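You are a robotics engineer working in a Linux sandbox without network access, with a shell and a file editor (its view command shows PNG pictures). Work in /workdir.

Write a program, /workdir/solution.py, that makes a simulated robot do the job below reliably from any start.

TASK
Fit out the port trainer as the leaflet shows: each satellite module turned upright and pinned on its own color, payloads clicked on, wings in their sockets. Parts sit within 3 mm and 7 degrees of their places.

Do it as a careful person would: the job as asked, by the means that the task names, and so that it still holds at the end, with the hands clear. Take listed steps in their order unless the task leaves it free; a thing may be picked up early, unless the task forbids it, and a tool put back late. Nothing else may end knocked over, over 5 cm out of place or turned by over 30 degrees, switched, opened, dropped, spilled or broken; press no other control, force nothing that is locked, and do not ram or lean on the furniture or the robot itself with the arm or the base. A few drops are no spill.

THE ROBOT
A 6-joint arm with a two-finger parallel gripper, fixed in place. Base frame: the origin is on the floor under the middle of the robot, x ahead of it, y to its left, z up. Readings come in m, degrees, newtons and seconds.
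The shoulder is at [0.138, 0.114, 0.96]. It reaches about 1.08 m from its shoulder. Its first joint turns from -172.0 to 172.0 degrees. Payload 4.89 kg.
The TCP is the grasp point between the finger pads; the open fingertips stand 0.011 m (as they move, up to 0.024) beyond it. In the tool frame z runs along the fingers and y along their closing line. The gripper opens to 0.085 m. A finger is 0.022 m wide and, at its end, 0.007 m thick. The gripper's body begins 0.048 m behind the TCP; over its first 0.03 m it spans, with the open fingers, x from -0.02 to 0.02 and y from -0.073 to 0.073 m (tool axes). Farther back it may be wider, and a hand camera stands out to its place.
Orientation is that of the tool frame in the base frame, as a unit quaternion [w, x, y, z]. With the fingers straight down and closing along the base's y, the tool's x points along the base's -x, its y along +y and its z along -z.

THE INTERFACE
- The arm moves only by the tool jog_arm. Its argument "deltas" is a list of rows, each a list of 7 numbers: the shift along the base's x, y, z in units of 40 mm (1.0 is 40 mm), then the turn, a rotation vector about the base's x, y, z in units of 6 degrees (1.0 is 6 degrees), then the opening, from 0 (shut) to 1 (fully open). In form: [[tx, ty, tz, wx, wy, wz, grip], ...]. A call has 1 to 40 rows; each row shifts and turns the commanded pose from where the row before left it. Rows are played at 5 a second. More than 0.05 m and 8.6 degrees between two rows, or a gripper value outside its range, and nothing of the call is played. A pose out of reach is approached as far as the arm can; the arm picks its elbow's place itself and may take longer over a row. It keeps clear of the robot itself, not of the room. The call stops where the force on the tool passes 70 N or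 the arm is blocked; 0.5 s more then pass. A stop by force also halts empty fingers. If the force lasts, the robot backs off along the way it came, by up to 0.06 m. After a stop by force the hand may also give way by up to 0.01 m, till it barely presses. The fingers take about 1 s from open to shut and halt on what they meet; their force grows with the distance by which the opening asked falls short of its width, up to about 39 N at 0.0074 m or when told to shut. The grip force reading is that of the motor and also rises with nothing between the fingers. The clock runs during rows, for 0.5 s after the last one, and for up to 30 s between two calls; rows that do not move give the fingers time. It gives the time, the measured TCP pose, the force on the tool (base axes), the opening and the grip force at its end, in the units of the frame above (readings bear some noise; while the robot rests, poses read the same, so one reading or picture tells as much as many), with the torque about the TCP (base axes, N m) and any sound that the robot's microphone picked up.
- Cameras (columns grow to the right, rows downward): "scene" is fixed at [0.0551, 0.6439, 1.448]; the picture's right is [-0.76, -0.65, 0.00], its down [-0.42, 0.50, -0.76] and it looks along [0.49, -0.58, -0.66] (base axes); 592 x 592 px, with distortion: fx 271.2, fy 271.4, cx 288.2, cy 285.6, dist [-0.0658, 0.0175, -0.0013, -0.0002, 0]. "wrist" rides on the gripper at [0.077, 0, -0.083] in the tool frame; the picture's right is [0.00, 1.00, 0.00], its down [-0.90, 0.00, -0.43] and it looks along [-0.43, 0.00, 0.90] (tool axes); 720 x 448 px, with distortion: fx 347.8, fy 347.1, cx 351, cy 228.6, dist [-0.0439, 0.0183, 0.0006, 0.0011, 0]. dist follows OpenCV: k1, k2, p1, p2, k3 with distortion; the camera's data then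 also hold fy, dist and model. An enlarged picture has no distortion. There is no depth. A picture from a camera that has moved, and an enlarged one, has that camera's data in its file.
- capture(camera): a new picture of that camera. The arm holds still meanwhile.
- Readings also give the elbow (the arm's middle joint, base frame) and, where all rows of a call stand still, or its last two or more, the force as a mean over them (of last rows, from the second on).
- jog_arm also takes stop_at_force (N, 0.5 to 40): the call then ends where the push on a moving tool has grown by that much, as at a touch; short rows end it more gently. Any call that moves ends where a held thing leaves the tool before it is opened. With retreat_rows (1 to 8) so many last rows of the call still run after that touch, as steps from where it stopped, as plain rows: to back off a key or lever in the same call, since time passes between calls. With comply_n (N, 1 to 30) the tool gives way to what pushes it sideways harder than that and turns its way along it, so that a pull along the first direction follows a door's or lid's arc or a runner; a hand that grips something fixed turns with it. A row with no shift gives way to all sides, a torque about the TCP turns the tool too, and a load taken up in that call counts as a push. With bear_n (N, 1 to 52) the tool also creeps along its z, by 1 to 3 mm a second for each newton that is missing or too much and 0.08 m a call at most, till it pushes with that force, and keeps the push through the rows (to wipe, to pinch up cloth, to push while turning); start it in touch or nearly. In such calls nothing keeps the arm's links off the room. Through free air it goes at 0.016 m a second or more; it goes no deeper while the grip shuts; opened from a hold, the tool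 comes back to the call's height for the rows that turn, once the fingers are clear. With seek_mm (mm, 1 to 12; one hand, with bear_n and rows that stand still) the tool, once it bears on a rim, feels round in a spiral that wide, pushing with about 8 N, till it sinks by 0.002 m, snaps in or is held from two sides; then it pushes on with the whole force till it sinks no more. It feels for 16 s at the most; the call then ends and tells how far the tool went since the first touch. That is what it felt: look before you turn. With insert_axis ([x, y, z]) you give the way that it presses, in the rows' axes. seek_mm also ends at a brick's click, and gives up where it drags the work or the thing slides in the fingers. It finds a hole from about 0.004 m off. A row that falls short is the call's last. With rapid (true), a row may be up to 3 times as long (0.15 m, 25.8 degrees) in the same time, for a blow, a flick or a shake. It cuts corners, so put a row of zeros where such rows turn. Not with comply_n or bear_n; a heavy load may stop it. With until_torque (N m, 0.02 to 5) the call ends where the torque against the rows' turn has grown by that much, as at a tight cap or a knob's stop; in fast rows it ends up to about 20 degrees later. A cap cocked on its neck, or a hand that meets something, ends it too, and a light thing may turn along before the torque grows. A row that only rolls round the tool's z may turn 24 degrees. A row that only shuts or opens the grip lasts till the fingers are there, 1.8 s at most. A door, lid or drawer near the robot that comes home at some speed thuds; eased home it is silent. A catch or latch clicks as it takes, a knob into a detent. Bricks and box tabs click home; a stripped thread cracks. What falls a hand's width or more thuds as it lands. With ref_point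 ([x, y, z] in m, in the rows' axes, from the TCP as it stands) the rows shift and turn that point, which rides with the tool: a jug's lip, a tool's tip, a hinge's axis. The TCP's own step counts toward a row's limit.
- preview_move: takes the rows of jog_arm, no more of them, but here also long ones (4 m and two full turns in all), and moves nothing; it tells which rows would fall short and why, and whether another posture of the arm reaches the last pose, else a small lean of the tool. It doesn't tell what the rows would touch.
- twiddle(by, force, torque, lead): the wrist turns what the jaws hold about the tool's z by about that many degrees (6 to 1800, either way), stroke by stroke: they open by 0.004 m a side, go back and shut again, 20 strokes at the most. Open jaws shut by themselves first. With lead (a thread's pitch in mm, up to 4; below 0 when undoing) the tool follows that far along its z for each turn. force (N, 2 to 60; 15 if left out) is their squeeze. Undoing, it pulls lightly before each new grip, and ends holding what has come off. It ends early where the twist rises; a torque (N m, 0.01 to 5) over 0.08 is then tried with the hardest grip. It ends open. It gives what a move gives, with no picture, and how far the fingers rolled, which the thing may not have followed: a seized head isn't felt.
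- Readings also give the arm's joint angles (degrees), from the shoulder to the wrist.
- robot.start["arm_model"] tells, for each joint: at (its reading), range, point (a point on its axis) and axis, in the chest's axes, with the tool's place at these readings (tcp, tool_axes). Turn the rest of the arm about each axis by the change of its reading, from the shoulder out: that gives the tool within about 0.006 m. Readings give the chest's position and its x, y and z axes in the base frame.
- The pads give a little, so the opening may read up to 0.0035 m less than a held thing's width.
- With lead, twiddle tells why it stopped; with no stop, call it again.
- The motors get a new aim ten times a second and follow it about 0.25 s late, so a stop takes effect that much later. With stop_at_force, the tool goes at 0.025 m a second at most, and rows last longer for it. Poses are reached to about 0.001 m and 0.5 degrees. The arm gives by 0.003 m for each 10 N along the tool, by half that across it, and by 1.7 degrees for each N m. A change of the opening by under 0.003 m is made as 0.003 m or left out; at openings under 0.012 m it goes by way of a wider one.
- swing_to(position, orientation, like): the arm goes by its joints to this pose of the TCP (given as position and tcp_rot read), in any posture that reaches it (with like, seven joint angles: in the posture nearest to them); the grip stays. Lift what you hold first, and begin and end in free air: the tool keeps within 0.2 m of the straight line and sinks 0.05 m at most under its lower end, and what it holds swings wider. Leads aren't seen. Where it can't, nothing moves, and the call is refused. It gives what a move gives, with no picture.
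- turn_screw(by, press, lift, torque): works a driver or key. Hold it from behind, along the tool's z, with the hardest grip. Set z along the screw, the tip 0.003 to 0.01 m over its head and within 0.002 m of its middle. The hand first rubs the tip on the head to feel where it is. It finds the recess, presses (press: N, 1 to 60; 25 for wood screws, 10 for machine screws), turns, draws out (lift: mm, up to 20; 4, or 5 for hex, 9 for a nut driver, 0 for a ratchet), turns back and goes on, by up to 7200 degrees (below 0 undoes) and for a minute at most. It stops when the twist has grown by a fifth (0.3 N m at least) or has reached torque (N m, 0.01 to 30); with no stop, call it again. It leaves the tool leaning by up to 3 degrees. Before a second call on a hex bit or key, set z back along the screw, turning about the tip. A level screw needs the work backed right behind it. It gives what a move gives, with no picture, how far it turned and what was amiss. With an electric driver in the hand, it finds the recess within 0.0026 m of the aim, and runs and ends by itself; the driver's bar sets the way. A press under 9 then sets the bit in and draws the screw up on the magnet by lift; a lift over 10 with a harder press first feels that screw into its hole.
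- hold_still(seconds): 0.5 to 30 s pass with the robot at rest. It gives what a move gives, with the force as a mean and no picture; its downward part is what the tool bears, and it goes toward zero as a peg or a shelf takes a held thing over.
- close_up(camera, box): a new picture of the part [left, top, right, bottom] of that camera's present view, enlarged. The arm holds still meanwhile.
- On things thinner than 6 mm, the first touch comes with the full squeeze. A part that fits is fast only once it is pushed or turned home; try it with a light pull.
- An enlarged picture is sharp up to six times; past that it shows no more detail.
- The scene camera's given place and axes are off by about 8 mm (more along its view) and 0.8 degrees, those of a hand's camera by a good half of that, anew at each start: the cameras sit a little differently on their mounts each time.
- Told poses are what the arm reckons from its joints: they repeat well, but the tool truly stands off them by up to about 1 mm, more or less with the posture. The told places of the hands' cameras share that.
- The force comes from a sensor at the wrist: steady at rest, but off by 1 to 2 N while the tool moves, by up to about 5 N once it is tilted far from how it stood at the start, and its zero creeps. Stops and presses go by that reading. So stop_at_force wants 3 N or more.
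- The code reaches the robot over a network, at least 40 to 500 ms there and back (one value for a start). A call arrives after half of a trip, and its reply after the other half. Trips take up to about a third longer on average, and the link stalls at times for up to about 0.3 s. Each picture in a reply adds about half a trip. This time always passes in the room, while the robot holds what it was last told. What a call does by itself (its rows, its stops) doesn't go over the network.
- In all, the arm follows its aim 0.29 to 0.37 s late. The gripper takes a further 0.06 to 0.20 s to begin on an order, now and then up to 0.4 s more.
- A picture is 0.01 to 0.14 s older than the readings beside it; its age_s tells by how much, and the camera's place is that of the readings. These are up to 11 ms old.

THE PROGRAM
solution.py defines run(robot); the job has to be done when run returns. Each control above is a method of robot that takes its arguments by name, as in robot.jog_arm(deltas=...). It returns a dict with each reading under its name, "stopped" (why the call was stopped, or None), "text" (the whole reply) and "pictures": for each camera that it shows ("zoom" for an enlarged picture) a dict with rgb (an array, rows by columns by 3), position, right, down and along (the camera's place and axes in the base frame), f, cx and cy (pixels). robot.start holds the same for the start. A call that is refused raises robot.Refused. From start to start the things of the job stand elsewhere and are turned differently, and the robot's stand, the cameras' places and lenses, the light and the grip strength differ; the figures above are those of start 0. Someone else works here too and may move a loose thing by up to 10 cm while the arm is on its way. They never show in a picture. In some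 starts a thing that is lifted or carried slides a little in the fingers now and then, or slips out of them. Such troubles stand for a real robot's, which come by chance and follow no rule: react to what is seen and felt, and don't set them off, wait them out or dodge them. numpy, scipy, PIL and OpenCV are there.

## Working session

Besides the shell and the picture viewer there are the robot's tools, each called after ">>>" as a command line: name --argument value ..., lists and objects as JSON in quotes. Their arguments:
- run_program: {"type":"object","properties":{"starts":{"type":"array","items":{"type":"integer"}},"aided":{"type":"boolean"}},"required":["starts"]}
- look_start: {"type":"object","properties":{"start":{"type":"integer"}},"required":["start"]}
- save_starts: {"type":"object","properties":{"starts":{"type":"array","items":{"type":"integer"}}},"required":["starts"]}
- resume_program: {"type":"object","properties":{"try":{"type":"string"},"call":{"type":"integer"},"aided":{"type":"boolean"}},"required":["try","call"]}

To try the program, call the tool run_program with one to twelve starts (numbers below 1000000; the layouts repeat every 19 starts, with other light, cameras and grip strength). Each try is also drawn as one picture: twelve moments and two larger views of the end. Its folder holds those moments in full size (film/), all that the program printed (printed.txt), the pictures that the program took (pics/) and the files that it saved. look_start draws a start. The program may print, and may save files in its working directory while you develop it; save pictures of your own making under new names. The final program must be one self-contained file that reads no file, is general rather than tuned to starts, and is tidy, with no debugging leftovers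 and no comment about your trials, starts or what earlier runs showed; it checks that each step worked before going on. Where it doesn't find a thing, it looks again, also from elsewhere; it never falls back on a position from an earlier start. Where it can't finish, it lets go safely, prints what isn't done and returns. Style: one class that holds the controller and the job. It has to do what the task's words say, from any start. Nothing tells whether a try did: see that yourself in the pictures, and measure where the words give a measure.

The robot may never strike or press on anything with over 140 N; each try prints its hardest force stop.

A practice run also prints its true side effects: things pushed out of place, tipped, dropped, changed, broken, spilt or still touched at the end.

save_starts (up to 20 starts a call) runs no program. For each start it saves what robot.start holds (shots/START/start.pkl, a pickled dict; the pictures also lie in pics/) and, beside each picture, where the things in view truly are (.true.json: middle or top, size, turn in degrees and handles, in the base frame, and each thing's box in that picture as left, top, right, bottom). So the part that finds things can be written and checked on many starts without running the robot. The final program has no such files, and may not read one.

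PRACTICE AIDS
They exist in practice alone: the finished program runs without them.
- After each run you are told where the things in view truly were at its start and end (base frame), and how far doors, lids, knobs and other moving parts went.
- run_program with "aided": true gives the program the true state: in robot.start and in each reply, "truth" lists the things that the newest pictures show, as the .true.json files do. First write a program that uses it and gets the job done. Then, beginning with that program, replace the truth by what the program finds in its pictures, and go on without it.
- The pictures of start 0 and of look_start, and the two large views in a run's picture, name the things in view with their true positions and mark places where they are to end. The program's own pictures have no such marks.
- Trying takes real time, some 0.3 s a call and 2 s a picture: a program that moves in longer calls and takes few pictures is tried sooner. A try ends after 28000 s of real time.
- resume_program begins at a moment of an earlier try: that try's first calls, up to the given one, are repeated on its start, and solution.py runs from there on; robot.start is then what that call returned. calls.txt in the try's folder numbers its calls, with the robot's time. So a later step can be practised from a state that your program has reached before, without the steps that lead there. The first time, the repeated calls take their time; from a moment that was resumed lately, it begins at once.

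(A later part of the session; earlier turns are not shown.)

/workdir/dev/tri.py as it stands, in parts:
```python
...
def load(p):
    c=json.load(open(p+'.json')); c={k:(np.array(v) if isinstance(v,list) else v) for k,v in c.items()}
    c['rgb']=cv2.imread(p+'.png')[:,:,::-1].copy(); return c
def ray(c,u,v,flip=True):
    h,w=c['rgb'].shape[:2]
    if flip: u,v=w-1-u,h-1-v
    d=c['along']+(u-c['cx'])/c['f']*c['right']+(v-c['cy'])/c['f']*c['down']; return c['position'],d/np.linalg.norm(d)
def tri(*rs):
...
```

```bash
mkdir -p /workdir/src; cd /workdir; cat > src/a_geom.py <<'EOF'
from itertools import product
from types import SimpleNamespace as Record

import cv2
import numpy as np
from scipy.ndimage import gaussian_filter1d
from scipy.spatial import ConvexHull
from scipy.spatial.transform import Rotation

X, Y, Z = np.eye(3)


# ---------------------------------------------------------------- poses

def shift(*xyz):
    pose = np.eye(4)
    pose[:3, 3] = np.ravel(xyz)
    return pose


def turn(axis, degrees):
    pose = np.eye(4)
    pose[:3, :3] = cv2.Rodrigues(np.radians(np.asarray(axis, float) * degrees))[0]
    return pose


def frame(x, z, origin=(0, 0, 0)):
    """The pose with this z axis whose x axis is nearest to x."""
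    z = unit(z)
    x = unit(x - z * (x @ z))
    pose = shift(origin)
    pose[:3, :3] = np.column_stack([x, np.cross(z, x), z])
    return pose


def unit(v):
    return v / np.maximum(np.linalg.norm(v, axis=-1, keepdims=True), 1e-12)


def inverse(pose):
    out = np.eye(4)
    out[:3, :3] = pose[:3, :3].T
    out[:3, 3] = -pose[:3, 3] @ pose[:3, :3]
    return out


def carry(pose, points):
    return np.asarray(points) @ pose[:3, :3].T + pose[:3, 3]


def nudged(pose, twist):
    """The pose shifted by twist[:3] and turned about its own origin by twist[3:]."""
    out = turn(twist[3:], 1) @ pose
    out[:3, 3] = pose[:3, 3] + twist[:3]
    return out


def twist_to(start, goal):
    spin = Rotation.from_matrix(goal[:3, :3] @ start[:3, :3].T).as_rotvec(degrees=True)
    return np.concatenate([goal[:3, 3] - start[:3, 3], spin])


def angle(a, b):
    return np.degrees(np.arccos(np.clip(unit(a) @ unit(b), -1, 1)))


def heading(v):
    return np.degrees(np.arctan2(v[1], v[0]))


# ---------------------------------------------------------------- shapes, built of convex solids

def solid(points, paint, pose=None, face=None):
    """The hull of the points. With face, only the outline of the side that looks that way counts."""
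    points = np.asarray(points, float)
    if pose is not None:
        points = carry(pose, points)
        face = None if face is None else pose[:3, :3] @ face
    hull = ConvexHull(points)
    normals = hull.equations[:, :3]
    edges = []
    for i, (corners, neighbours) in enumerate(zip(hull.simplices, hull.neighbors)):
        for k, j in enumerate(neighbours):
            wanted = face is None or max(normals[i] @ face, normals[j] @ face) > 0.99
            if i < j and wanted and normals[i] @ normals[j] < 0.9999:
                edges.append((points[corners[k - 1]], points[corners[k - 2]], normals[i], normals[j]))
    planes = hull.equations[np.unique(hull.equations.round(4) + 0.0, axis=0, return_index=True)[1]]
    corners = points[hull.vertices]
    middle = (corners.min(0) + corners.max(0)) / 2
    return Record(paint=paint, planes=planes, edges=edges, corners=corners, middle=middle,
                  radius=np.linalg.norm(corners - middle, axis=1).max(), flat=face is not None,
                  triangles=points[hull.simplices], normals=normals)


def span(size):
    return (-size / 2, size / 2) if np.isscalar(size) else size


def box(x, y, z, paint, pose=None, face=None):
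    """Each of x, y and z is a pair of bounds, or a size about zero."""
    return solid(list(product(span(x), span(y), span(z))), paint, pose, face)


def rounded_box(x, y, z, radius, paint):
    arc = [(np.cos(a), np.sin(a)) for a in np.radians([0, 22.5, 45, 67.5, 90])]
    ball = radius * np.array([np.roll([c, s, 0], k) for c, s in arc for k in range(3)])
    bounds = np.array([span(x), span(y), span(z)])
    core = np.ptp(bounds, axis=1) / 2 - radius
    return solid(np.vstack([bounds.mean(1) + signs * (core + ball) for signs in product((-1, 1), repeat=3)]), paint)


def lathe(profile, paint, pose=None, sides=24, face=None):
    """A body of revolution about z; the profile lists (radius, z)."""
    angles = np.arange(sides) * 2 * np.pi / sides
    return solid([(r * np.cos(a), r * np.sin(a), z) for r, z in profile for a in angles], paint, pose, face)


def disc(radius, z, paint, pose=None, sides=24, way=1):
    return lathe([(radius, z), (radius, z + 0.05 * way)], paint, pose, sides, Z * way)


def shape(solids, pitch=1.5, grain=2.5):
    """Solids with samples along their edges (every pitch) and over their skin (every grain)."""
    rows, paints = [], []
    for s in solids:
        for a, b, left, right in s.edges:
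            length = np.linalg.norm(b - a)
            count = max(round(length / pitch), int(length > 0.5))
            rows += [(a + (b - a) * (k + 0.5) / count, (b - a) / length, left, right) for k in range(count)]
            paints += [s.paint] * count
    at, along, left, right = np.array(rows).transpose(1, 0, 2)
    edges = Record(at=at, along=along, left=left, right=right, paint=np.array(paints),
                   crease=(left * right).sum(1) < 0.75)
    skin = []
    for s in solids:
        sides = s.triangles[:, 1:] - s.triangles[:, :1]
        area = np.cumsum(np.linalg.norm(np.cross(sides[:, 0], sides[:, 1]), axis=1)) / 2
        marks = np.arange(grain ** 2 / 2, area[-1], grain ** 2)
        which = np.searchsorted(area, marks)
        uv = np.arange(1, len(marks) + 1)[:, None] * [0.7548777, 0.5698403] % 1
        uv = np.where(uv.sum(1, keepdims=True) > 1, 1 - uv, uv)
        spots = s.triangles[which, 0] + np.einsum("nk,nkd->nd", uv, sides[which])
        outside = gap_to(solids, spots + 0.03 * s.normals[which]) > 0
        skin += [(p, n, s.paint) for p, n in zip(spots[outside], s.normals[which][outside])]
    spots, normals, paints = map(np.array, zip(*skin))
    corners = np.vstack([s.corners for s in solids])
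    middle = (corners.min(0) + corners.max(0)) / 2
    return Record(solids=solids, edges=edges, skin=Record(at=spots, normal=normals, paint=paints),
                  corners=corners[ConvexHull(corners).vertices], middle=middle,
                  radius=np.linalg.norm(corners - middle, axis=1).max())


def gap_to(solids, points):
    """A lower bound on each point's distance from the solids; below zero inside them."""
    gap = np.full(len(points), np.inf)
    for s in solids:
        gap = np.minimum(gap, (points @ s.planes[:, :3].T + s.planes[:, 3]).max(1))
    return gap


def hidden(bodies, eye, points, slack=0.3):
    """Which points the bodies, given as (shape, pose), hide from the eye."""
    blocked = np.zeros(len(points), bool)
    for form, pose in bodies:
        back = inverse(pose)
        start = carry(back, eye)
        rays = carry(back, points) - start
        reach = np.linalg.norm(rays, axis=1)
        rays = rays / reach[:, None]
        for s in [form] + form.solids:
            to_middle = s.middle - start
            near = np.flatnonzero(~blocked & (to_middle @ to_middle - (rays @ to_middle) ** 2 < s.radius ** 2))
            if s is form and not len(near):
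                break
            if s is form or not len(near):
                continue
            slope = rays[near] @ s.planes[:, :3].T
            crossing = -(s.planes[:, :3] @ start + s.planes[:, 3] + 0.01) / np.where(abs(slope) < 1e-9, 1e-9, slope)
            enters = np.where(slope < -1e-9, crossing, 0).max(1)
            leaves = np.where(slope < -1e-9, np.inf, crossing).min(1)
            blocked[near] = (enters < leaves) & (enters < reach[near] - slack)
    return blocked
EOF
cat > src/b_models.py <<'EOF'


# ---------------------------------------------------------------- the kit

DECK = 54
PORT_TOP = 72
PORT_RADIUS = 88
PORT_FACE = 25
PIN_HEIGHT = 63
PORTS = {"green": -90, "blue": 90, "gold": -150, "purple": 150}
SOCKET_RADIUS = 84
SOCKET_TOP = 68
SOCKETS = (30, -30)
MODULE_HEIGHT = 50


def station(azimuth, radius, height):
    """A place on the trainer, with x pointing outward."""
    return turn(Z, azimuth) @ shift(radius, 0, height)


def trainer_shape():
    solids = [lathe([(135, 0), (135, DECK)], "white", sides=6), lathe([(143, 0), (143, 3)], "white", sides=6),
              disc(50, DECK + 0.6, "white", sides=6)]
    for colour, azimuth in PORTS.items():
        place = station(azimuth, PORT_RADIUS, 0)
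        solids += [box(2 * PORT_FACE, 48, (DECK, PORT_TOP), colour, place),
                   box(2 * PORT_FACE, 60, (DECK, DECK + 3), colour, place),
                   box(17, 15, (PORT_TOP, PORT_TOP + 0.05), "any", place, Z)]
        solids += [disc(3.5, PORT_FACE * way, "any", place @ shift(0, 0, PIN_HEIGHT) @ turn(Y, 90), way=way)
                   for way in (-1, 1)]
    for azimuth in SOCKETS:
        place = station(azimuth, SOCKET_RADIUS, 0)
        solids += [box(22, 28, (DECK, SOCKET_TOP), "black", place),
                   box(10, 16, (SOCKET_TOP, SOCKET_TOP + 0.05), "black", place, Z)]
    return shape(solids, 2.0, 6.0)


def module_shape(colour):
    """Origin at the middle of the body, z towards the stud, x along the hole in the tang."""
    solids = [rounded_box(34, 50, MODULE_HEIGHT, 3, "white"), box(16, 14, (-41, -25), "brass"),
              lathe([(5, 25), (5, 31.5), (4, 33)], "brass")]
    for way in (-1, 1):
        solids += [box((17 * way, 17.4 * way), 38, 38, colour, face=X * way),
                   box(15, (25 * way, 25.4 * way), 34, "brass", face=Y * way),
                   disc(3.5, 8 * way, "any", shift(0, 0, -34) @ turn(Y, 90), way=way)]
    return shape(solids, grain=3.0)


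def pin_shape():
    """Origin at the middle of the head, z towards the tip."""
    return shape([lathe([(8, -7.5), (8, 7.5)], "red"), lathe([(2.6, 7.5), (2.6, 47.5), (1.2, 51.5)], "steel")], 1.0, 1.5)


def telescope_shape():
    return shape([lathe([(12, 0), (12, 13)], "green"), lathe([(13, 13), (13, 18)], "green"),
                  lathe([(11.5, 18), (11.5, 56)], "white"), disc(9.5, 56, "black"), disc(5.5, 0, "any", way=-1)], grain=2.0)


def thruster_shape():
    return shape([lathe([(12, 0), (12, 14)], "gold"), lathe([(5, 14), (17, 42)], "black"),
                  disc(5.5, 0, "any", way=-1)], grain=2.0)


def dish_shape():
    return shape([lathe([(12, 0), (12, 14)], "blue"), lathe([(6, 14), (6, 22)], "steel"),
                  lathe([(6, 22), (25, 31.5), (24, 33)], "white"), lathe([(1.5, 33), (1.5, 40)], "brass"),
                  lathe([(3, 40), (3, 44)], "brass"), disc(5.5, 0, "any", way=-1)], grain=2.0)


def wing_shape():
    """Origin at the end of the tang, z up the wing, x through its faces."""
    solids = [box(4, 50, (28, 128), "gold"), box(14, 22, (12, 28), "steel"), box(9, 15, (0, 12), "any")]
    for way, column, row in product((-1, 1), (-1, 1), range(4)):
        low = 31 + 24 * row
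        solids.append(box((2 * way, 2.3 * way), (column, 23 * column), (low, low + 22), "navy", face=X * way))
    return shape(solids, 2.0, 3.0)
EOF
cat > src/c_vision.py <<'EOF'


# ---------------------------------------------------------------- pictures

def read_picture(data, white):
    """A picture freed of distortion and colour cast, with its camera's told pose."""
    lens = np.array([[data["f"], 0, data["cx"]], [0, data.get("fy", data["f"]), data["cy"]], [0, 0, 1]])
    rgb = np.ascontiguousarray(data["rgb"])
    if data.get("dist") is not None:
        maps = cv2.initUndistortRectifyMap(lens, np.asarray(data["dist"], float), None, lens, rgb.shape[1::-1], cv2.CV_32F)
        rgb = cv2.remap(rgb, *maps, cv2.INTER_CUBIC, borderMode=cv2.BORDER_REPLICATE)
    told = frame(np.asarray(data["right"]), np.asarray(data["along"]), 1000 * np.asarray(data["position"]))
    return Record(rgb=(rgb / white).astype(np.float32), lens=lens, told=told, pose=told, hand=[])


def project(view, points):
    """Pixels and depths."""
    local = (np.asarray(points) - view.pose[:3, 3]) @ view.pose[:3, :3]
    depth = np.maximum(local[..., 2], 1e-3)
    return (local @ view.lens[:2].T) / depth[..., None], depth


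def within(view, pixels, border=2):
    return ((pixels >= border) & (pixels <= np.array(view.rgb.shape[1::-1]) - 1 - border)).all(-1)


def sample(image, pixels):
    pixels = np.asarray(pixels, np.float32)
    return cv2.remap(image, pixels[..., 0], pixels[..., 1], cv2.INTER_LINEAR, borderMode=cv2.BORDER_REPLICATE)


def likeness(rgb, paint):
    return np.ones(rgb.shape[:-1])


def visible_edges(view, form, pose, others):
    """The samples of a body's edges that show in the view, with their outward normals in the picture."""
    e, eye = form.edges, view.pose[:3, 3]
    sight = unit(carry(inverse(pose), eye) - e.at)
    left, right = (sight * e.left).sum(1), (sight * e.right).sum(1)
    outline = left * right < 0
    points = carry(pose, e.at)
    index = np.flatnonzero((outline | (e.crease & (np.minimum(left, right) > 0.1))) & within(view, project(view, points)[0], 4))
    index = index[~hidden([(form, pose)] + others + view.hand, eye, points[index])]
    pixels = project(view, points[index])[0]
    tangent = unit(project(view, carry(pose, e.at[index] + 0.1 * e.along[index]))[0] - pixels)
    normal = tangent[:, ::-1] * [1, -1]
    across = np.cross(sight[index], e.along[index])
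    across *= np.sign((across * (e.left + e.right)[index]).sum(1))[:, None]
    outward = project(view, carry(pose, e.at[index] + 0.1 * across))[0] - pixels
    normal *= np.where((normal * outward).sum(1) < 0, -1, 1)[:, None]
    return Record(view=view, at=e.at[index], paint=e.paint[index], outline=outline[index], pixels=pixels, normal=normal)


def trace_edges(view, form, pose, others, reach):
    """Adds to each visible edge sample the likeliest steps in colour within reach (mm) across it."""
    seen = visible_edges(view, form, pose, others)
    if len(seen.at) < 8:
        return None
    seen.scale = view.lens[0, 0] / np.median(project(view, carry(pose, seen.at))[1])
    step = max(0.5, reach * seen.scale / 24, seen.scale / 12)
    half = int(max(reach * seen.scale, 2.5) / step) + 6
    offsets = np.arange(-half, half + 1) * step
    lines = seen.pixels[:, None] + offsets[:, None] * seen.normal[:, None]
    tangent = seen.normal[:, None, ::-1] * [1, -1] * max(0.7, 0.3 * seen.scale)
    colours = np.mean([sample(view.rgb, lines + k * tangent) for k in range(-2, 3)], axis=0)
    slope = np.linalg.norm(gaussian_filter1d(colours, 1.4, axis=1, order=1, mode="nearest"), axis=2)
    like = np.ones(slope.shape)
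    for paint in set(seen.paint):
        like[seen.paint == paint] = likeness(colours[seen.paint == paint], paint)
    inner, outer = like[:, :-10], like[:, 10:]
    fitting = (0.1 + 0.9 * inner) * np.where(seen.outline[:, None], 1 - 0.5 * outer, 0.05 + 0.45 * outer)
    before, here, after = slope[:, 4:-6], slope[:, 5:-5], slope[:, 6:-4]
    strength = np.where((here > before) & (here >= after), fitting * here ** 2 / (here ** 2 + 16), 0)
    summit = offsets[5:-5] + step * (after - before) / np.maximum(2 * (2 * here - before - after), 1e-6)
    best = np.argsort(-strength, axis=1)[:, :4]
    seen.strength = np.take_along_axis(strength, best, 1)
    seen.offset = np.where(seen.strength > 0, np.take_along_axis(summit, best, 1), 0)
    return seen


def edge_pull(seen, pose, camera, blur):
    """For each traced sample: its place, its misfit (mm), the way that lessens it, and its weight."""
    view = Record(pose=camera, lens=seen.view.lens)
    points = carry(pose, seen.at)
    pixels, depth = project(view, points)
    misses = (seen.offset - ((pixels - seen.pixels) * seen.normal).sum(1)[:, None]) / seen.scale
    weights = seen.strength * np.exp(-0.5 * (misses / max(blur, 0.7 / seen.scale)) ** 2)
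    total = weights.sum(1)
    flat = seen.normal * view.lens[[0, 1], [0, 1]]
    way = np.column_stack([flat, -(seen.normal * (pixels - view.lens[:2, 2])).sum(1)]) / depth[:, None] / seen.scale
    return points, (weights * misses).sum(1) / (total + 1e-9), way @ camera[:3, :3].T, total / (total + 0.15)


def levers(points, way, pivot):
    """How a misfit changes with a twist (mm, degrees) about the pivot."""
    return np.hstack([way, np.radians(np.cross(points - pivot, way))])


def fit_pose(views, form, pose, freedom, others=(), reach=5.0):
    """Moves a body till its edges lie on those in the views.

    The rows of freedom are the twists about its middle that are allowed, each as large as is plausible.
    Returns the pose and the share of the outline that was matched.
    """
    start, amounts, matched = pose @ shift(form.middle), np.zeros(len(freedom)), 0.0
    for radius in [r for r in (12.0, 8.0, 5.0, 3.0, 1.8) if r < reach * 1.01] + [1.0, 0.7]:
        traces = [t for t in (trace_edges(v, form, pose, list(others), radius) for v in views) if t]
        if not traces:
            return pose, 0.0
        for blur in radius * np.array([0.6, 0.5, 0.4, 0.33, 0.33]):
            normal, pull, outline = np.eye(len(freedom)), -amounts, []
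            for seen in traces:
                points, miss, way, weight = edge_pull(seen, pose, seen.view.pose, blur)
                outline.append(weight[seen.outline])
                rows = levers(points, way, carry(pose, form.middle)) @ freedom.T
                weight = weight / (2 * max(blur, 0.7 / seen.scale)) ** 2
                normal, pull = normal + rows.T * weight @ rows, pull + rows.T @ (weight * miss)
            amounts = amounts + np.linalg.solve(normal, pull)
            pose = nudged(start, amounts @ freedom) @ shift(-form.middle)
            matched = np.mean(np.concatenate(outline + [[0]]) > 0.4)
    return pose, matched


def fit_mount(views, form, pose, mount, freedom, radii):
    """Fits a fixed body's pose together with the error in how the camera sits on its mount."""
    for radius in radii:
        for view in views:
            view.pose = view.told @ mount
        traces = [t for t in (trace_edges(v, form, pose, [], radius) for v in views) if t]
        for blur in radius * np.array([0.6, 0.5, 0.4, 0.33, 0.33]):
            normal, pull = np.diag([1.0] * len(freedom) + [0.1] * 3 + [4.0] * 3) * blur ** 2, 0
            for seen in traces:
                camera = seen.view.told @ mount
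                points, miss, way, weight = edge_pull(seen, pose, camera, blur)
                rows = np.hstack([levers(points, way, pose[:3, 3]) @ freedom.T,
                                  -levers(carry(inverse(camera), points), way @ camera[:3, :3], 0)])
                normal, pull = normal + rows.T * weight @ rows, pull + rows.T @ (weight * miss)
            change = np.linalg.solve(normal, pull)
            pose, mount = nudged(pose, change[:-6] @ freedom), mount @ nudged(np.eye(4), change[-6:])
    for view in views:
        view.pose = view.told @ mount
    return pose, mount
EOF
cat > dev/lib.py <<'EOF'
import sys,json,glob,time,os,pickle
import numpy as np
np.set_printoptions(precision=2,suppress=True,linewidth=160)
for f in sorted(glob.glob('/workdir/src/[a-z]_*.py')): exec(compile(open(f).read(),f,'exec'))
def loadv(p,white=np.ones(3)):
    p=p[:-4] if p.endswith('.png') else p
    c=json.load(open(p+'.json')); c['rgb']=cv2.imread(p+'.png')[:,:,::-1].copy(); v=read_picture(c,white); v.name=p; return v
def overlay(view,bodies,k=1,crop=None):
    im=cv2.resize(np.clip(view.rgb,0,255).astype(np.uint8),None,fx=k,fy=k,interpolation=cv2.INTER_CUBIC)
    allp=[]
    for i,(f,p) in enumerate(bodies):
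        s=visible_edges(view,f,p,[b for j,b in enumerate(bodies) if j!=i])
        for q in s.pixels:
            c=((q+0.5)*k-0.5); allp.append(c); cv2.circle(im,(int(round(c[0])),int(round(c[1]))),0 if k<2 else 1,(255,0,255),-1)
    if crop and allp:
        a=np.array(allp); lo=np.maximum(a.min(0)-crop,0).astype(int); hi=(a.max(0)+crop).astype(int); im=im[lo[1]:hi[1],lo[0]:hi[0]]
    return im
def sheet(ims,cols,out='/workdir/pics/m1.png',size=None):
    if size: ims=[cv2.resize(i,None,fx=min(size/i.shape[0],size/i.shape[1]),fy=min(size/i.shape[0],size/i.shape[1]),interpolation=cv2.INTER_AREA) for i in ims]
    h=max(i.shape[0] for i in ims);w=max(i.shape[1] for i in ims)
    W=np.zeros((h*((len(ims)+cols-1)//cols),w*cols,3),np.uint8)
    for k,i in enumerate(ims): W[h*(k//cols):h*(k//cols)+i.shape[0],w*(k%cols):w*(k%cols)+i.shape[1]]=i
    cv2.imwrite(out,W[:,:,::-1])
EOF
cat > /tmp/a.py <<'EOF'
exec(open('/workdir/dev/lib.py').read())
t=time.time(); T=trainer_shape(); print(time.time()-t,len(T.edges.at),len(T.skin.at))
V=[loadv(f'runs/004_start0/pics/{n:03d}_zoom') for n in (22,24,27,29,32,34,37,41)]+[loadv(f'runs/003_start0/pics/{n:03d}_zoom') for n in (9,12)]
F=np.diag([10,10,10,1,1,3.])[[0,1,2,5]]
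t=time.time()
pose,mount=fit_mount(V,T,shift(744,101,740),np.eye(4),F,[8,5,5,3,2,1.5,1,.7]); print(time.time()-t)
print(twist_to(np.eye(4),pose),twist_to(np.eye(4),mount))
for v in V:
    p,m=fit_pose([v],T,pose,F,reach=2); print(twist_to(pose,p),m)
pickle.dump((pose,mount),open('/tmp/cal0.pkl','wb'))
sheet([overlay(V[i],[(T,pose)],2,20)[::-1,::-1] for i in (3,7)],1)
EOF
python3 /tmp/a.py
```

```text
0.0890343189239502 4468 6358
1.721808910369873
[745.51 100.46 740.62   0.     0.    -0.04] [-0.29  1.26 -0.32  0.   -0.16  0.03]
[-0.56  0.39  0.39  0.    0.   -0.06] 0.6285942492012779
[-0.11 -0.22  0.25  0.    0.   -0.08] 0.6359048305695746
[ 0.32 -0.09 -0.01  0.    0.    0.03] 0.6525612472160356
[ 0.16 -0.01 -0.14  0.    0.    0.01] 0.6311541565778854
[-0.15 -0.08 -0.15  0.    0.   -0.  ] 0.6631748589846898
[ 0.04 -0.04  0.14  0.    0.    0.02] 0.6338639652677279
[ 0.03  0.21 -0.21  0.    0.    0.01] 0.6578366445916115
[-2.19 -0.64  0.98  0.    0.    0.02] 0.4601990049751244
[-0.08 -0.02 -0.42  0.    0.    0.04] 0.6621271076523995
[-0.52  0.14  0.31  0.    0.   -0.03] 0.6775914634146342
```

View /workdir/pics/m1.png

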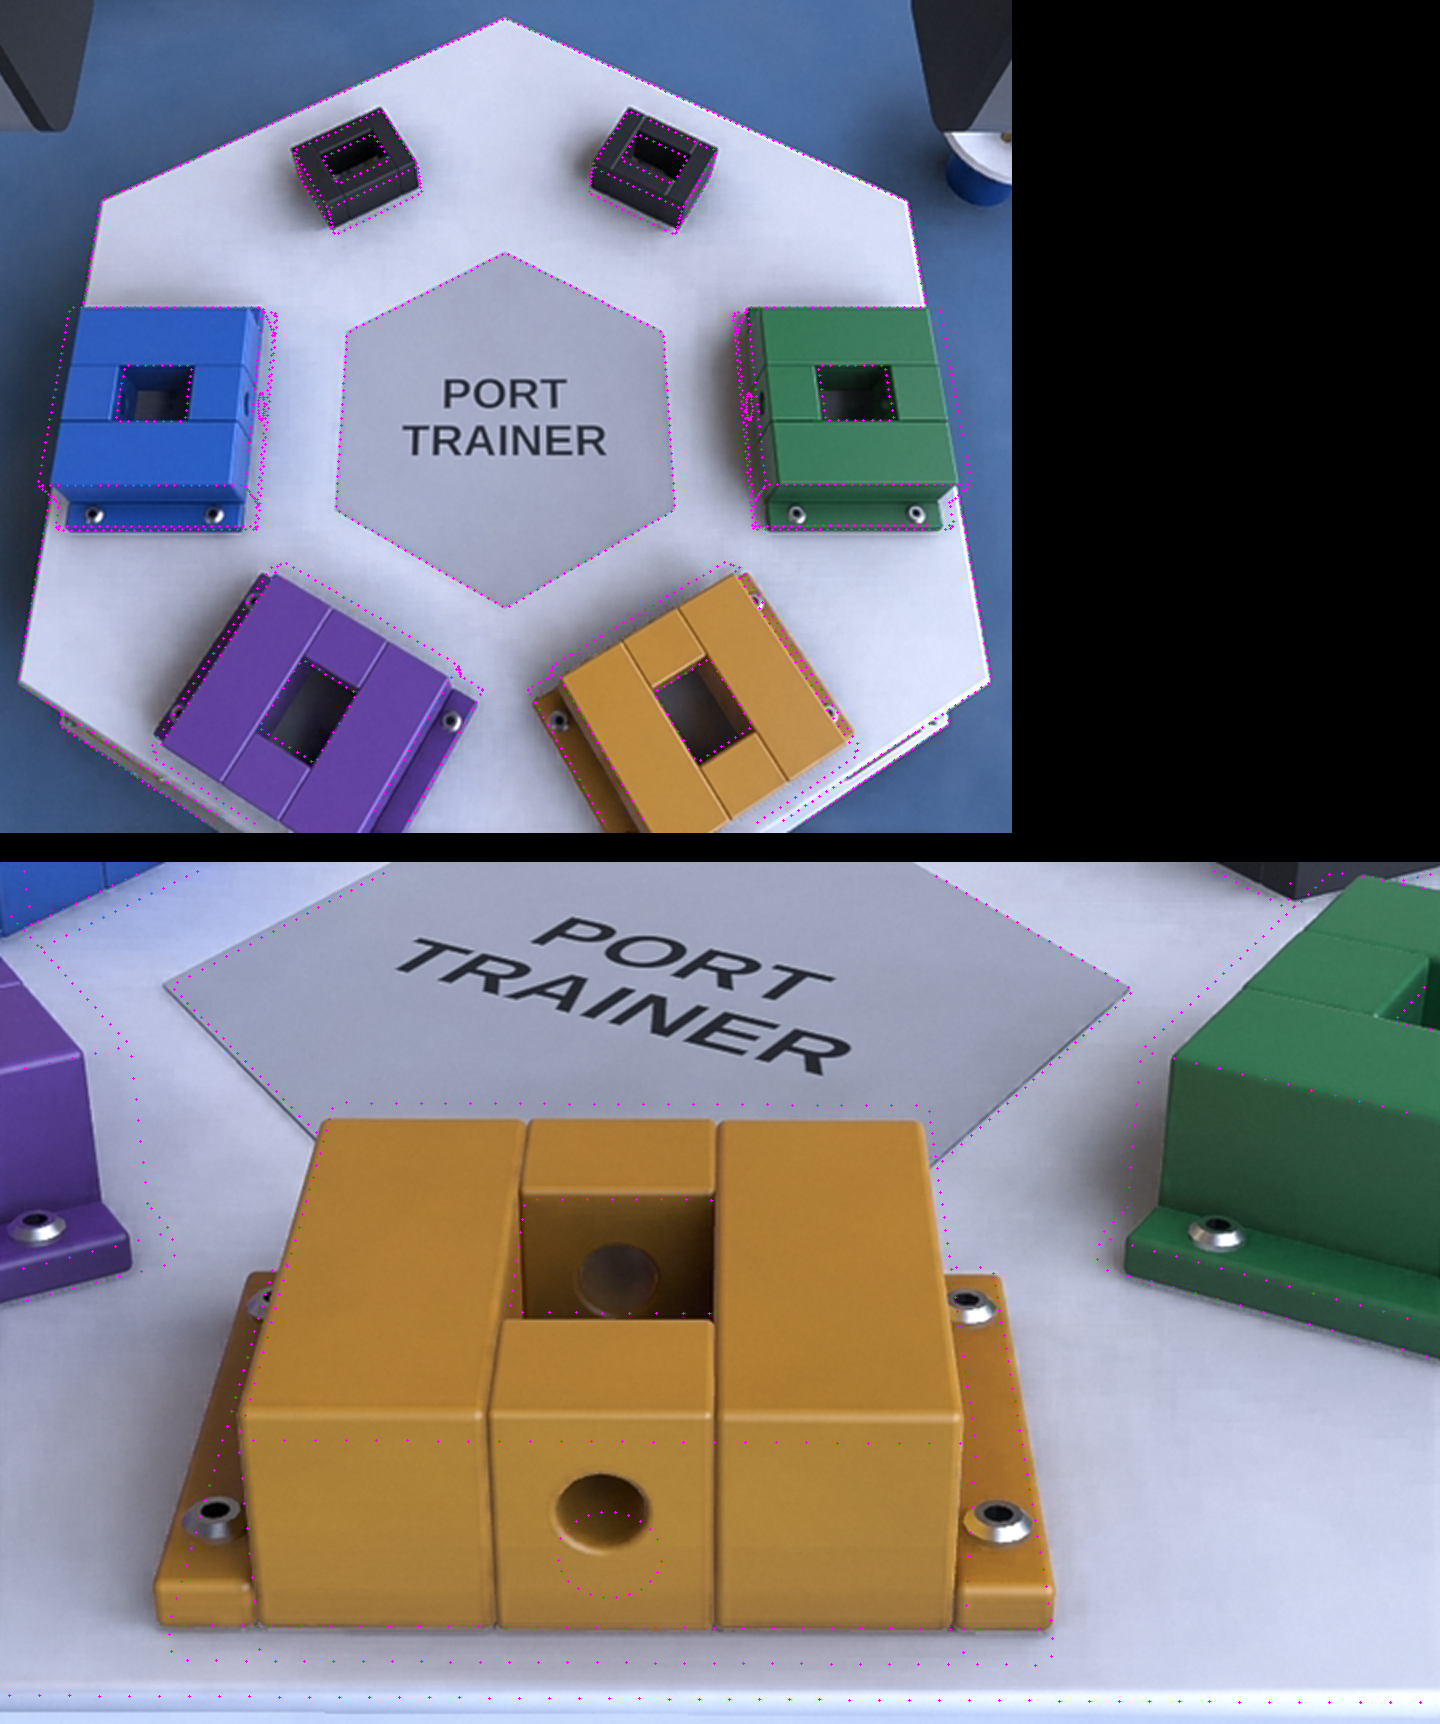

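```bash
cd /workdir; cat >> dev/lib.py <<'EOF'
from scipy.spatial import cKDTree
def fit_dims(build,P,jobs,radii=(2,1.5,1,.7,.7),mount=None,fit_m=False):
    """jobs: list of [views,pose,freedom]"""
    names=list(P); P=dict(P)
    def feat(e): return np.hstack([e.at,5*(e.left+e.right),5*abs(e.along)])
    for radius in radii:
        f=build(Record(**P)); D=[]
        for n in names:
            g=build(Record(**{**P,n:P[n]+0.01})); _,j=cKDTree(feat(g.edges)).query(feat(f.edges))
            d=g.edges.at[j]-f.edges.at; d-=f.edges.along*(d*f.edges.along).sum(1)[:,None]; d/=0.01; d[np.linalg.norm(d,axis=1)>5]=0; D.append(d)
        D=np.array(D); tree=cKDTree(f.edges.at)
        nf=[len(j[2]) for j in jobs]; N=len(names)+sum(nf)+6
        tr=[]
        for k,(V,pose,F) in enumerate(jobs):
            for v in V:
                if mount is not None: v.pose=v.told@mount
                s=trace_edges(v,f,pose,[],radius)
                if s: s.idx=tree.query(s.at)[1]; s.at0=s.at.copy(); tr.append((k,s))
        dp=np.zeros(len(names))
        for blur in radius*np.array([.6,.5,.5,.4,.4,.33,.33,.33]):
            A=np.eye(N)*0.05; b=np.zeros(N)
            if not fit_m: A[-6:,-6:]=np.eye(6)*1e9
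            for k,s in tr:
                V,pose,F=jobs[k]; s.at=s.at0+np.einsum('p,pnd->nd',dp,D[:,s.idx])
                cam=s.view.told@mount if mount is not None else s.view.pose
                pts,miss,way,w=edge_pull(s,pose,cam,blur)
                J=np.zeros((len(w),N)); J[:,:len(names)]=np.einsum('pnd,nd->np',D[:,s.idx],way@pose[:3,:3])
                o=len(names)+sum(nf[:k]); J[:,o:o+nf[k]]=levers(pts,way,pose[:3,3])@F.T
                J[:,-6:]=-levers(carry(inverse(cam),pts),way@cam[:3,:3],0)
                A+=J.T*w@J; b+=J.T@(w*miss)
            x=np.linalg.solve(A,b); dp+=x[:len(names)]
            for k,j in enumerate(jobs):
                o=len(names)+sum(nf[:k]); j[1]=nudged(j[1],x[o:o+nf[k]]@j[2])
            if fit_m: mount=mount@nudged(np.eye(4),x[-6:])
        for n,d in zip(names,dp): P[n]+=d
    sd=np.sqrt(np.diag(np.linalg.inv(A)))*0.3
    print(', '.join(f'{n}={P[n]:.2f}({s:.2f})' for n,s in zip(names,sd)))
    return P,build(Record(**P)),mount
EOF
cat > /tmp/a.py <<'EOF'
exec(open('/workdir/dev/lib.py').read())
def tb(p):
    solids = [lathe([(p.R, -50), (p.R, 0)], "white", sides=6), lathe([(p.R2, p.fl-3), (p.R2, p.fl)], "white", sides=6), disc(p.r3, p.h3, "white", sides=6)]
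    for colour, azimuth in PORTS.items():
        place = station(azimuth, p.pr, 0)
        solids += [box(p.pl, p.pw, (0, p.ph), colour, place),box(p.pl, p.fw, (0, p.fh), colour, place), box(p.hl, p.hw, (p.ph, p.ph + 0.05), "any", place, Z)]
        solids += [disc(p.hr, p.pl/2 * way, "any", place @ shift(0, 0, p.hh) @ turn(Y, 90), way=way) for way in (-1, 1)]
    for azimuth in SOCKETS:
        place = station(azimuth, p.sr, 0)
        solids += [box(p.sl, p.sw, (0, p.sh), "black", place), box(p.shl, p.shw, (p.sh, p.sh + 0.05), "black", place, Z)]
    return shape(solids, 2.0, 20.0)
V=[loadv(f'runs/004_start0/pics/{n:03d}_zoom') for n in (22,24,27,29,32,34,37,41)]+[loadv(f'runs/003_start0/pics/{n:03d}_zoom') for n in (9,12)]
F=np.eye(6)[[0,1,2,5]]
J=[[V,shift(745.3,100.3,795),np.eye(6)]]
P,T,mount=fit_dims(tb,dict(R=135,R2=143,fl=-52,r3=50,h3=.6,pr=88,pl=44,pw=48,ph=18,fw=60,fh=3,hl=18,hw=15,hr=3.3,hh=10,sr=84,sl=22,sw=28,sh=14,shl=10,shw=16),J,(3,2,1.5,1,.7,.7),shift(-.3,1.2,0),True)
print(twist_to(np.eye(4),J[0][1]),twist_to(np.eye(4),mount)); pose=J[0][1]
pickle.dump((pose,mount),open('/tmp/cal0.pkl','wb'))
J=[[[v],pose,np.eye(6)] for v in V]
fit_dims(tb,P,J,(1,.7,.5),mount)
for j in J: print(twist_to(pose,j[1]))
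def mb(p):
    solids = [rounded_box(34, p.w, p.h, p.r, "white"), box(p.tx, p.ty, (p.tz, -24), "brass"), lathe([(p.sr, 24), (p.sr, p.sz1), (p.sr2, p.sz)], "brass")]
    for way in (-1, 1):
        solids += [box((17 * way, p.px * way), p.pw, (p.p0,p.p1), 'gold', face=X * way), box(p.qx, (24 * way, p.qy * way), p.qz, "brass", face=Y * way),
                   disc(p.hr, p.tx/2 * way, "any", shift(0, 0, p.hz) @ turn(Y, 90), way=way)]
    return shape(solids, 1,grain=10.0)
def mp(c,yaw): return shift(c)@turn(Z,yaw-90)@turn(Y,90)@shift(0,0,5)
L=lambda r,n: loadv(f'runs/{r:03d}_start0/pics/{n:03d}_zoom')
J=[[[L(3,16),L(3,23)],mp([630,321,757],-144),F],[[L(3,19)],mp([774,316,757],51),F]]
P,M,_=fit_dims(mb,dict(w=50,h=50,r=3,tx=16,ty=14,tz=-41,sr=5,sz1=31.5,sr2=4,sz=33,px=17.4,pw=38,p0=-19,p1=19,qx=15,qy=25.4,qz=34,hr=3.5,hz=-33),J,(2,1.5,1,.7,.5,.4),mount)
for j in J: print(j[1][:3,3],j[1][:3,2])
ims=[overlay(v,[(M,j[1])],2,20)[::-1,::-1] for j in J for v in j[0]]
def pb(p): return shape([lathe([(p.R, -p.h/2), (p.R, p.h/2)], "red"), lathe([(p.r, p.h/2), (p.r, p.l1), (p.r2, p.l)], "steel")], 1.0, 5)
V=[L(3,28),L(3,31)]
J=[[V,shift(591.5,y,750.7)@turn(Y,60),np.eye(6)[[0,1,2,4,5]]] for y in (-166,-202,-238,-274)]
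P,M,_=fit_dims(pb,dict(R=8,h=15,r=2.6,l1=47.5,r2=1.2,l=51.5),J,(2,2,1.5,1,.7,.5),mount)
for j in J: print(j[1][:3,3],j[1][:3,2])
ims+=[overlay(v,[(M,j[1]) for j in J],2,20)[::-1,::-1] for v in V]
def wb(p):
    solids = [box(p.t, p.w, (p.z0, p.z1), "gold"), box(p.rx, p.ry, (p.r0, p.r1), "steel"),box(p.sx,p.sy,(p.s0,p.s1),'steel')]
    for way, column, row in product((-1, 1), (-1, 1), range(4)):
        low = p.c0 + p.cp * row
        solids.append(box((1 * way, (p.t/2+.2) * way), (column*p.y0, p.y1 * column), (low, low + p.ch), "navy", face=X * way))
    return shape(solids, 2.0, 10.0)
V=[L(3,35),L(3,38)]
J=[[V,shift(800,y,746),F] for y in (-168,-252)]
P,M,_=fit_dims(wb,dict(t=4,w=50,z0=28,z1=128,rx=14,ry=22,r0=12,r1=28,sx=22,sy=28,s0=-2,s1=12,c0=31,cp=24,ch=22,y0=1,y1=23),J,(2,1.5,1,.7,.5),mount)
for j in J: print(twist_to(np.eye(4),j[1]))
ims+=[overlay(v,[(M,j[1]) for j in J],2,20)[::-1,::-1] for v in V[:1]]
sheet(ims,3,size=660)
EOF
python3 /tmp/a.py
```

```text
R=134.55(0.05), R2=142.65(0.05), fl=-51.17(0.08), r3=50.20(0.02), h3=0.23(0.03), pr=88.09(0.03), pl=43.57(0.02), pw=47.60(0.02), ph=17.77(0.02), fw=61.82(0.03), fh=0.32(0.02), hl=19.10(0.03), hw=15.34(0.03), hr=2.92(0.02), hh=9.93(0.04), sr=85.06(0.03), sl=21.39(0.03), sw=28.40(0.03), sh=13.95(0.03), shl=9.96(0.05), shw=16.97(0.06)
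[745.55 100.55 794.81  -0.08  -0.03  -0.09] [-0.35  0.81  0.41 -0.07 -0.15  0.05]
R=131.31(0.18), R2=139.11(0.19), fl=-49.23(0.11), r3=49.06(0.07), h3=0.08(0.03), pr=86.05(0.12), pl=42.59(0.06), pw=46.42(0.06), ph=17.24(0.03), fw=60.45(0.08), fh=0.20(0.02), hl=18.67(0.04), hw=14.97(0.04), hr=2.87(0.02), hh=9.58(0.04), sr=83.01(0.11), sl=20.87(0.04), sw=27.78(0.05), sh=13.54(0.03), shl=9.68(0.05), shw=16.58(0.07)
[-3.45  3.79  5.55  0.07 -0.01  0.04]
[ 0.25  5.06  5.89  0.06 -0.05  0.03]
[ 2.42  1.49  7.2  -0.03 -0.14  0.06]
[-2.4   0.03  6.67 -0.04  0.05  0.01]
[-3.13 -3.46  5.18 -0.    0.12 -0.07]
[ 0.45 -5.06  5.69 -0.14  0.1  -0.04]
[ 2.28 -1.33  7.17 -0.11 -0.08  0.03]
[-5.87 -2.95  3.07  0.09  0.03  0.12]
[ 0.27  0.02  7.71 -0.2  -0.17  0.  ]
[-5.32  0.05  4.97  0.02 -0.01  0.  ]
w=50.16(0.07), h=50.25(0.07), r=3.12(0.08), tx=17.62(0.12), ty=14.06(0.08), tz=-39.65(0.06), sr=4.86(0.07), sz1=31.87(0.09), sr2=3.62(0.14), sz=33.11(0.08), px=17.31(0.04), pw=38.26(0.06), p0=-19.14(0.04), p1=19.05(0.04), qx=18.57(0.10), qy=25.26(0.04), qz=32.29(0.12), hr=3.27(0.07), hz=-33.14(0.10)
[628.04 325.11 756.58] [-0.59  0.81  0.  ]
[777.3  313.99 756.86] [ 0.77 -0.63  0.  ]
R=7.92(0.02), h=15.41(0.05), r=2.40(0.01), l1=46.26(0.28), r2=-1.18(0.40), l=50.96(1.28)
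[ 592.59 -165.25  750.45] [0.87 0.01 0.5 ]
[ 592.58 -201.36  750.52] [0.87 0.01 0.5 ]
[ 592.59 -237.35  750.56] [0.87 0.01 0.5 ]
[ 592.72 -273.34  750.76] [0.86 0.01 0.51]
t=3.80(0.03), w=49.77(0.05), z0=27.74(0.45), z1=127.21(0.45), rx=13.67(0.10), ry=23.32(0.10), r0=11.72(0.46), r1=27.81(0.45), sx=22.13(0.08), sy=28.76(0.09), s0=-2.33(0.46), s1=11.16(0.45), c0=31.49(0.45), cp=23.49(0.02), ch=21.42(0.04), y0=0.78(0.02), y1=22.33(0.04)
[ 800.47 -167.21  746.48    0.      0.      0.01]
[ 800.4  -251.15  746.48    0.      0.      0.21]
```

View /workdir/pics/m1.png

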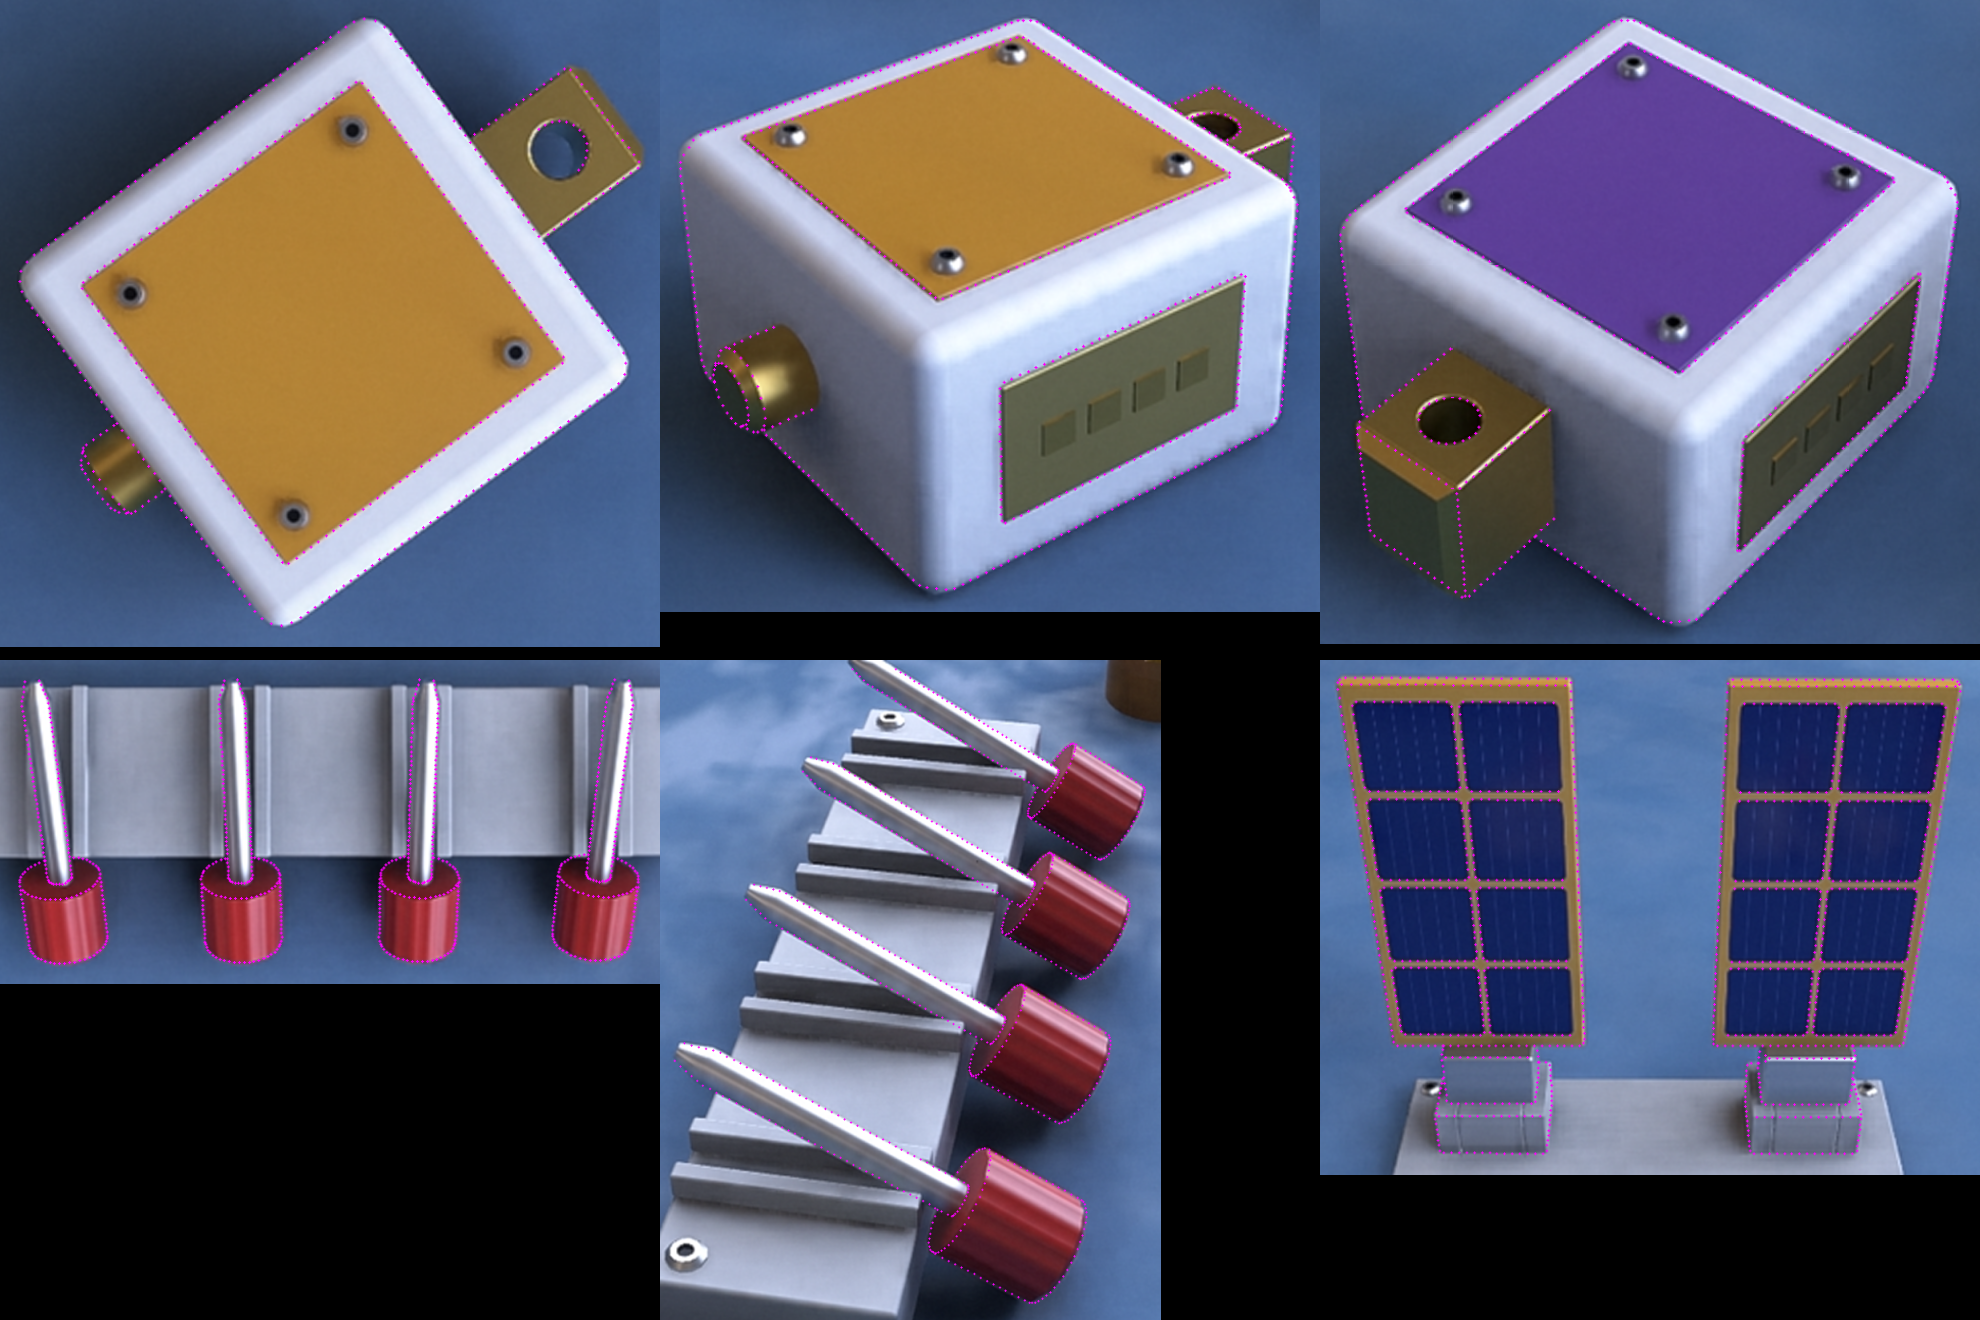

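>>> save_starts --starts '[19,20,21,22,23,24,25,26,27,28,29,30,31,32,33,34,35,36,37,38]'

```text
shots/19: start.pkl, pics/000_scene.true.json, pics/000_wrist.true.json
shots/20: start.pkl, pics/000_scene.true.json, pics/000_wrist.true.json
shots/21: start.pkl, pics/000_scene.true.json, pics/000_wrist.true.json
shots/22: start.pkl, pics/000_scene.true.json, pics/000_wrist.true.json
shots/23: start.pkl, pics/000_scene.true.json, pics/000_wrist.true.json
shots/24: start.pkl, pics/000_scene.true.json, pics/000_wrist.true.json
shots/25: start.pkl, pics/000_scene.true.json, pics/000_wrist.true.json
shots/26: start.pkl, pics/000_scene.true.json, pics/000_wrist.true.json
shots/27: start.pkl, pics/000_scene.true.json, pics/000_wrist.true.json
shots/28: start.pkl, pics/000_scene.true.json, pics/000_wrist.true.json
shots/29: start.pkl, pics/000_scene.true.json, pics/000_wrist.true.json
shots/30: start.pkl, pics/000_scene.true.json, pics/000_wrist.true.json
shots/31: start.pkl, pics/000_scene.true.json, pics/000_wrist.true.json
shots/32: start.pkl, pics/000_scene.true.json, pics/000_wrist.true.json
shots/33: start.pkl, pics/000_scene.true.json, pics/000_wrist.true.json
shots/34: start.pkl, pics/000_scene.true.json, pics/000_wrist.true.json
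shots/35: start.pkl, pics/000_scene.true.json, pics/000_wrist.true.json
shots/36: start.pkl, pics/000_scene.true.json, pics/000_wrist.true.json
shots/37: start.pkl, pics/000_scene.true.json, pics/000_wrist.true.json
shots/38: start.pkl, pics/000_scene.true.json, pics/000_wrist.true.json
```

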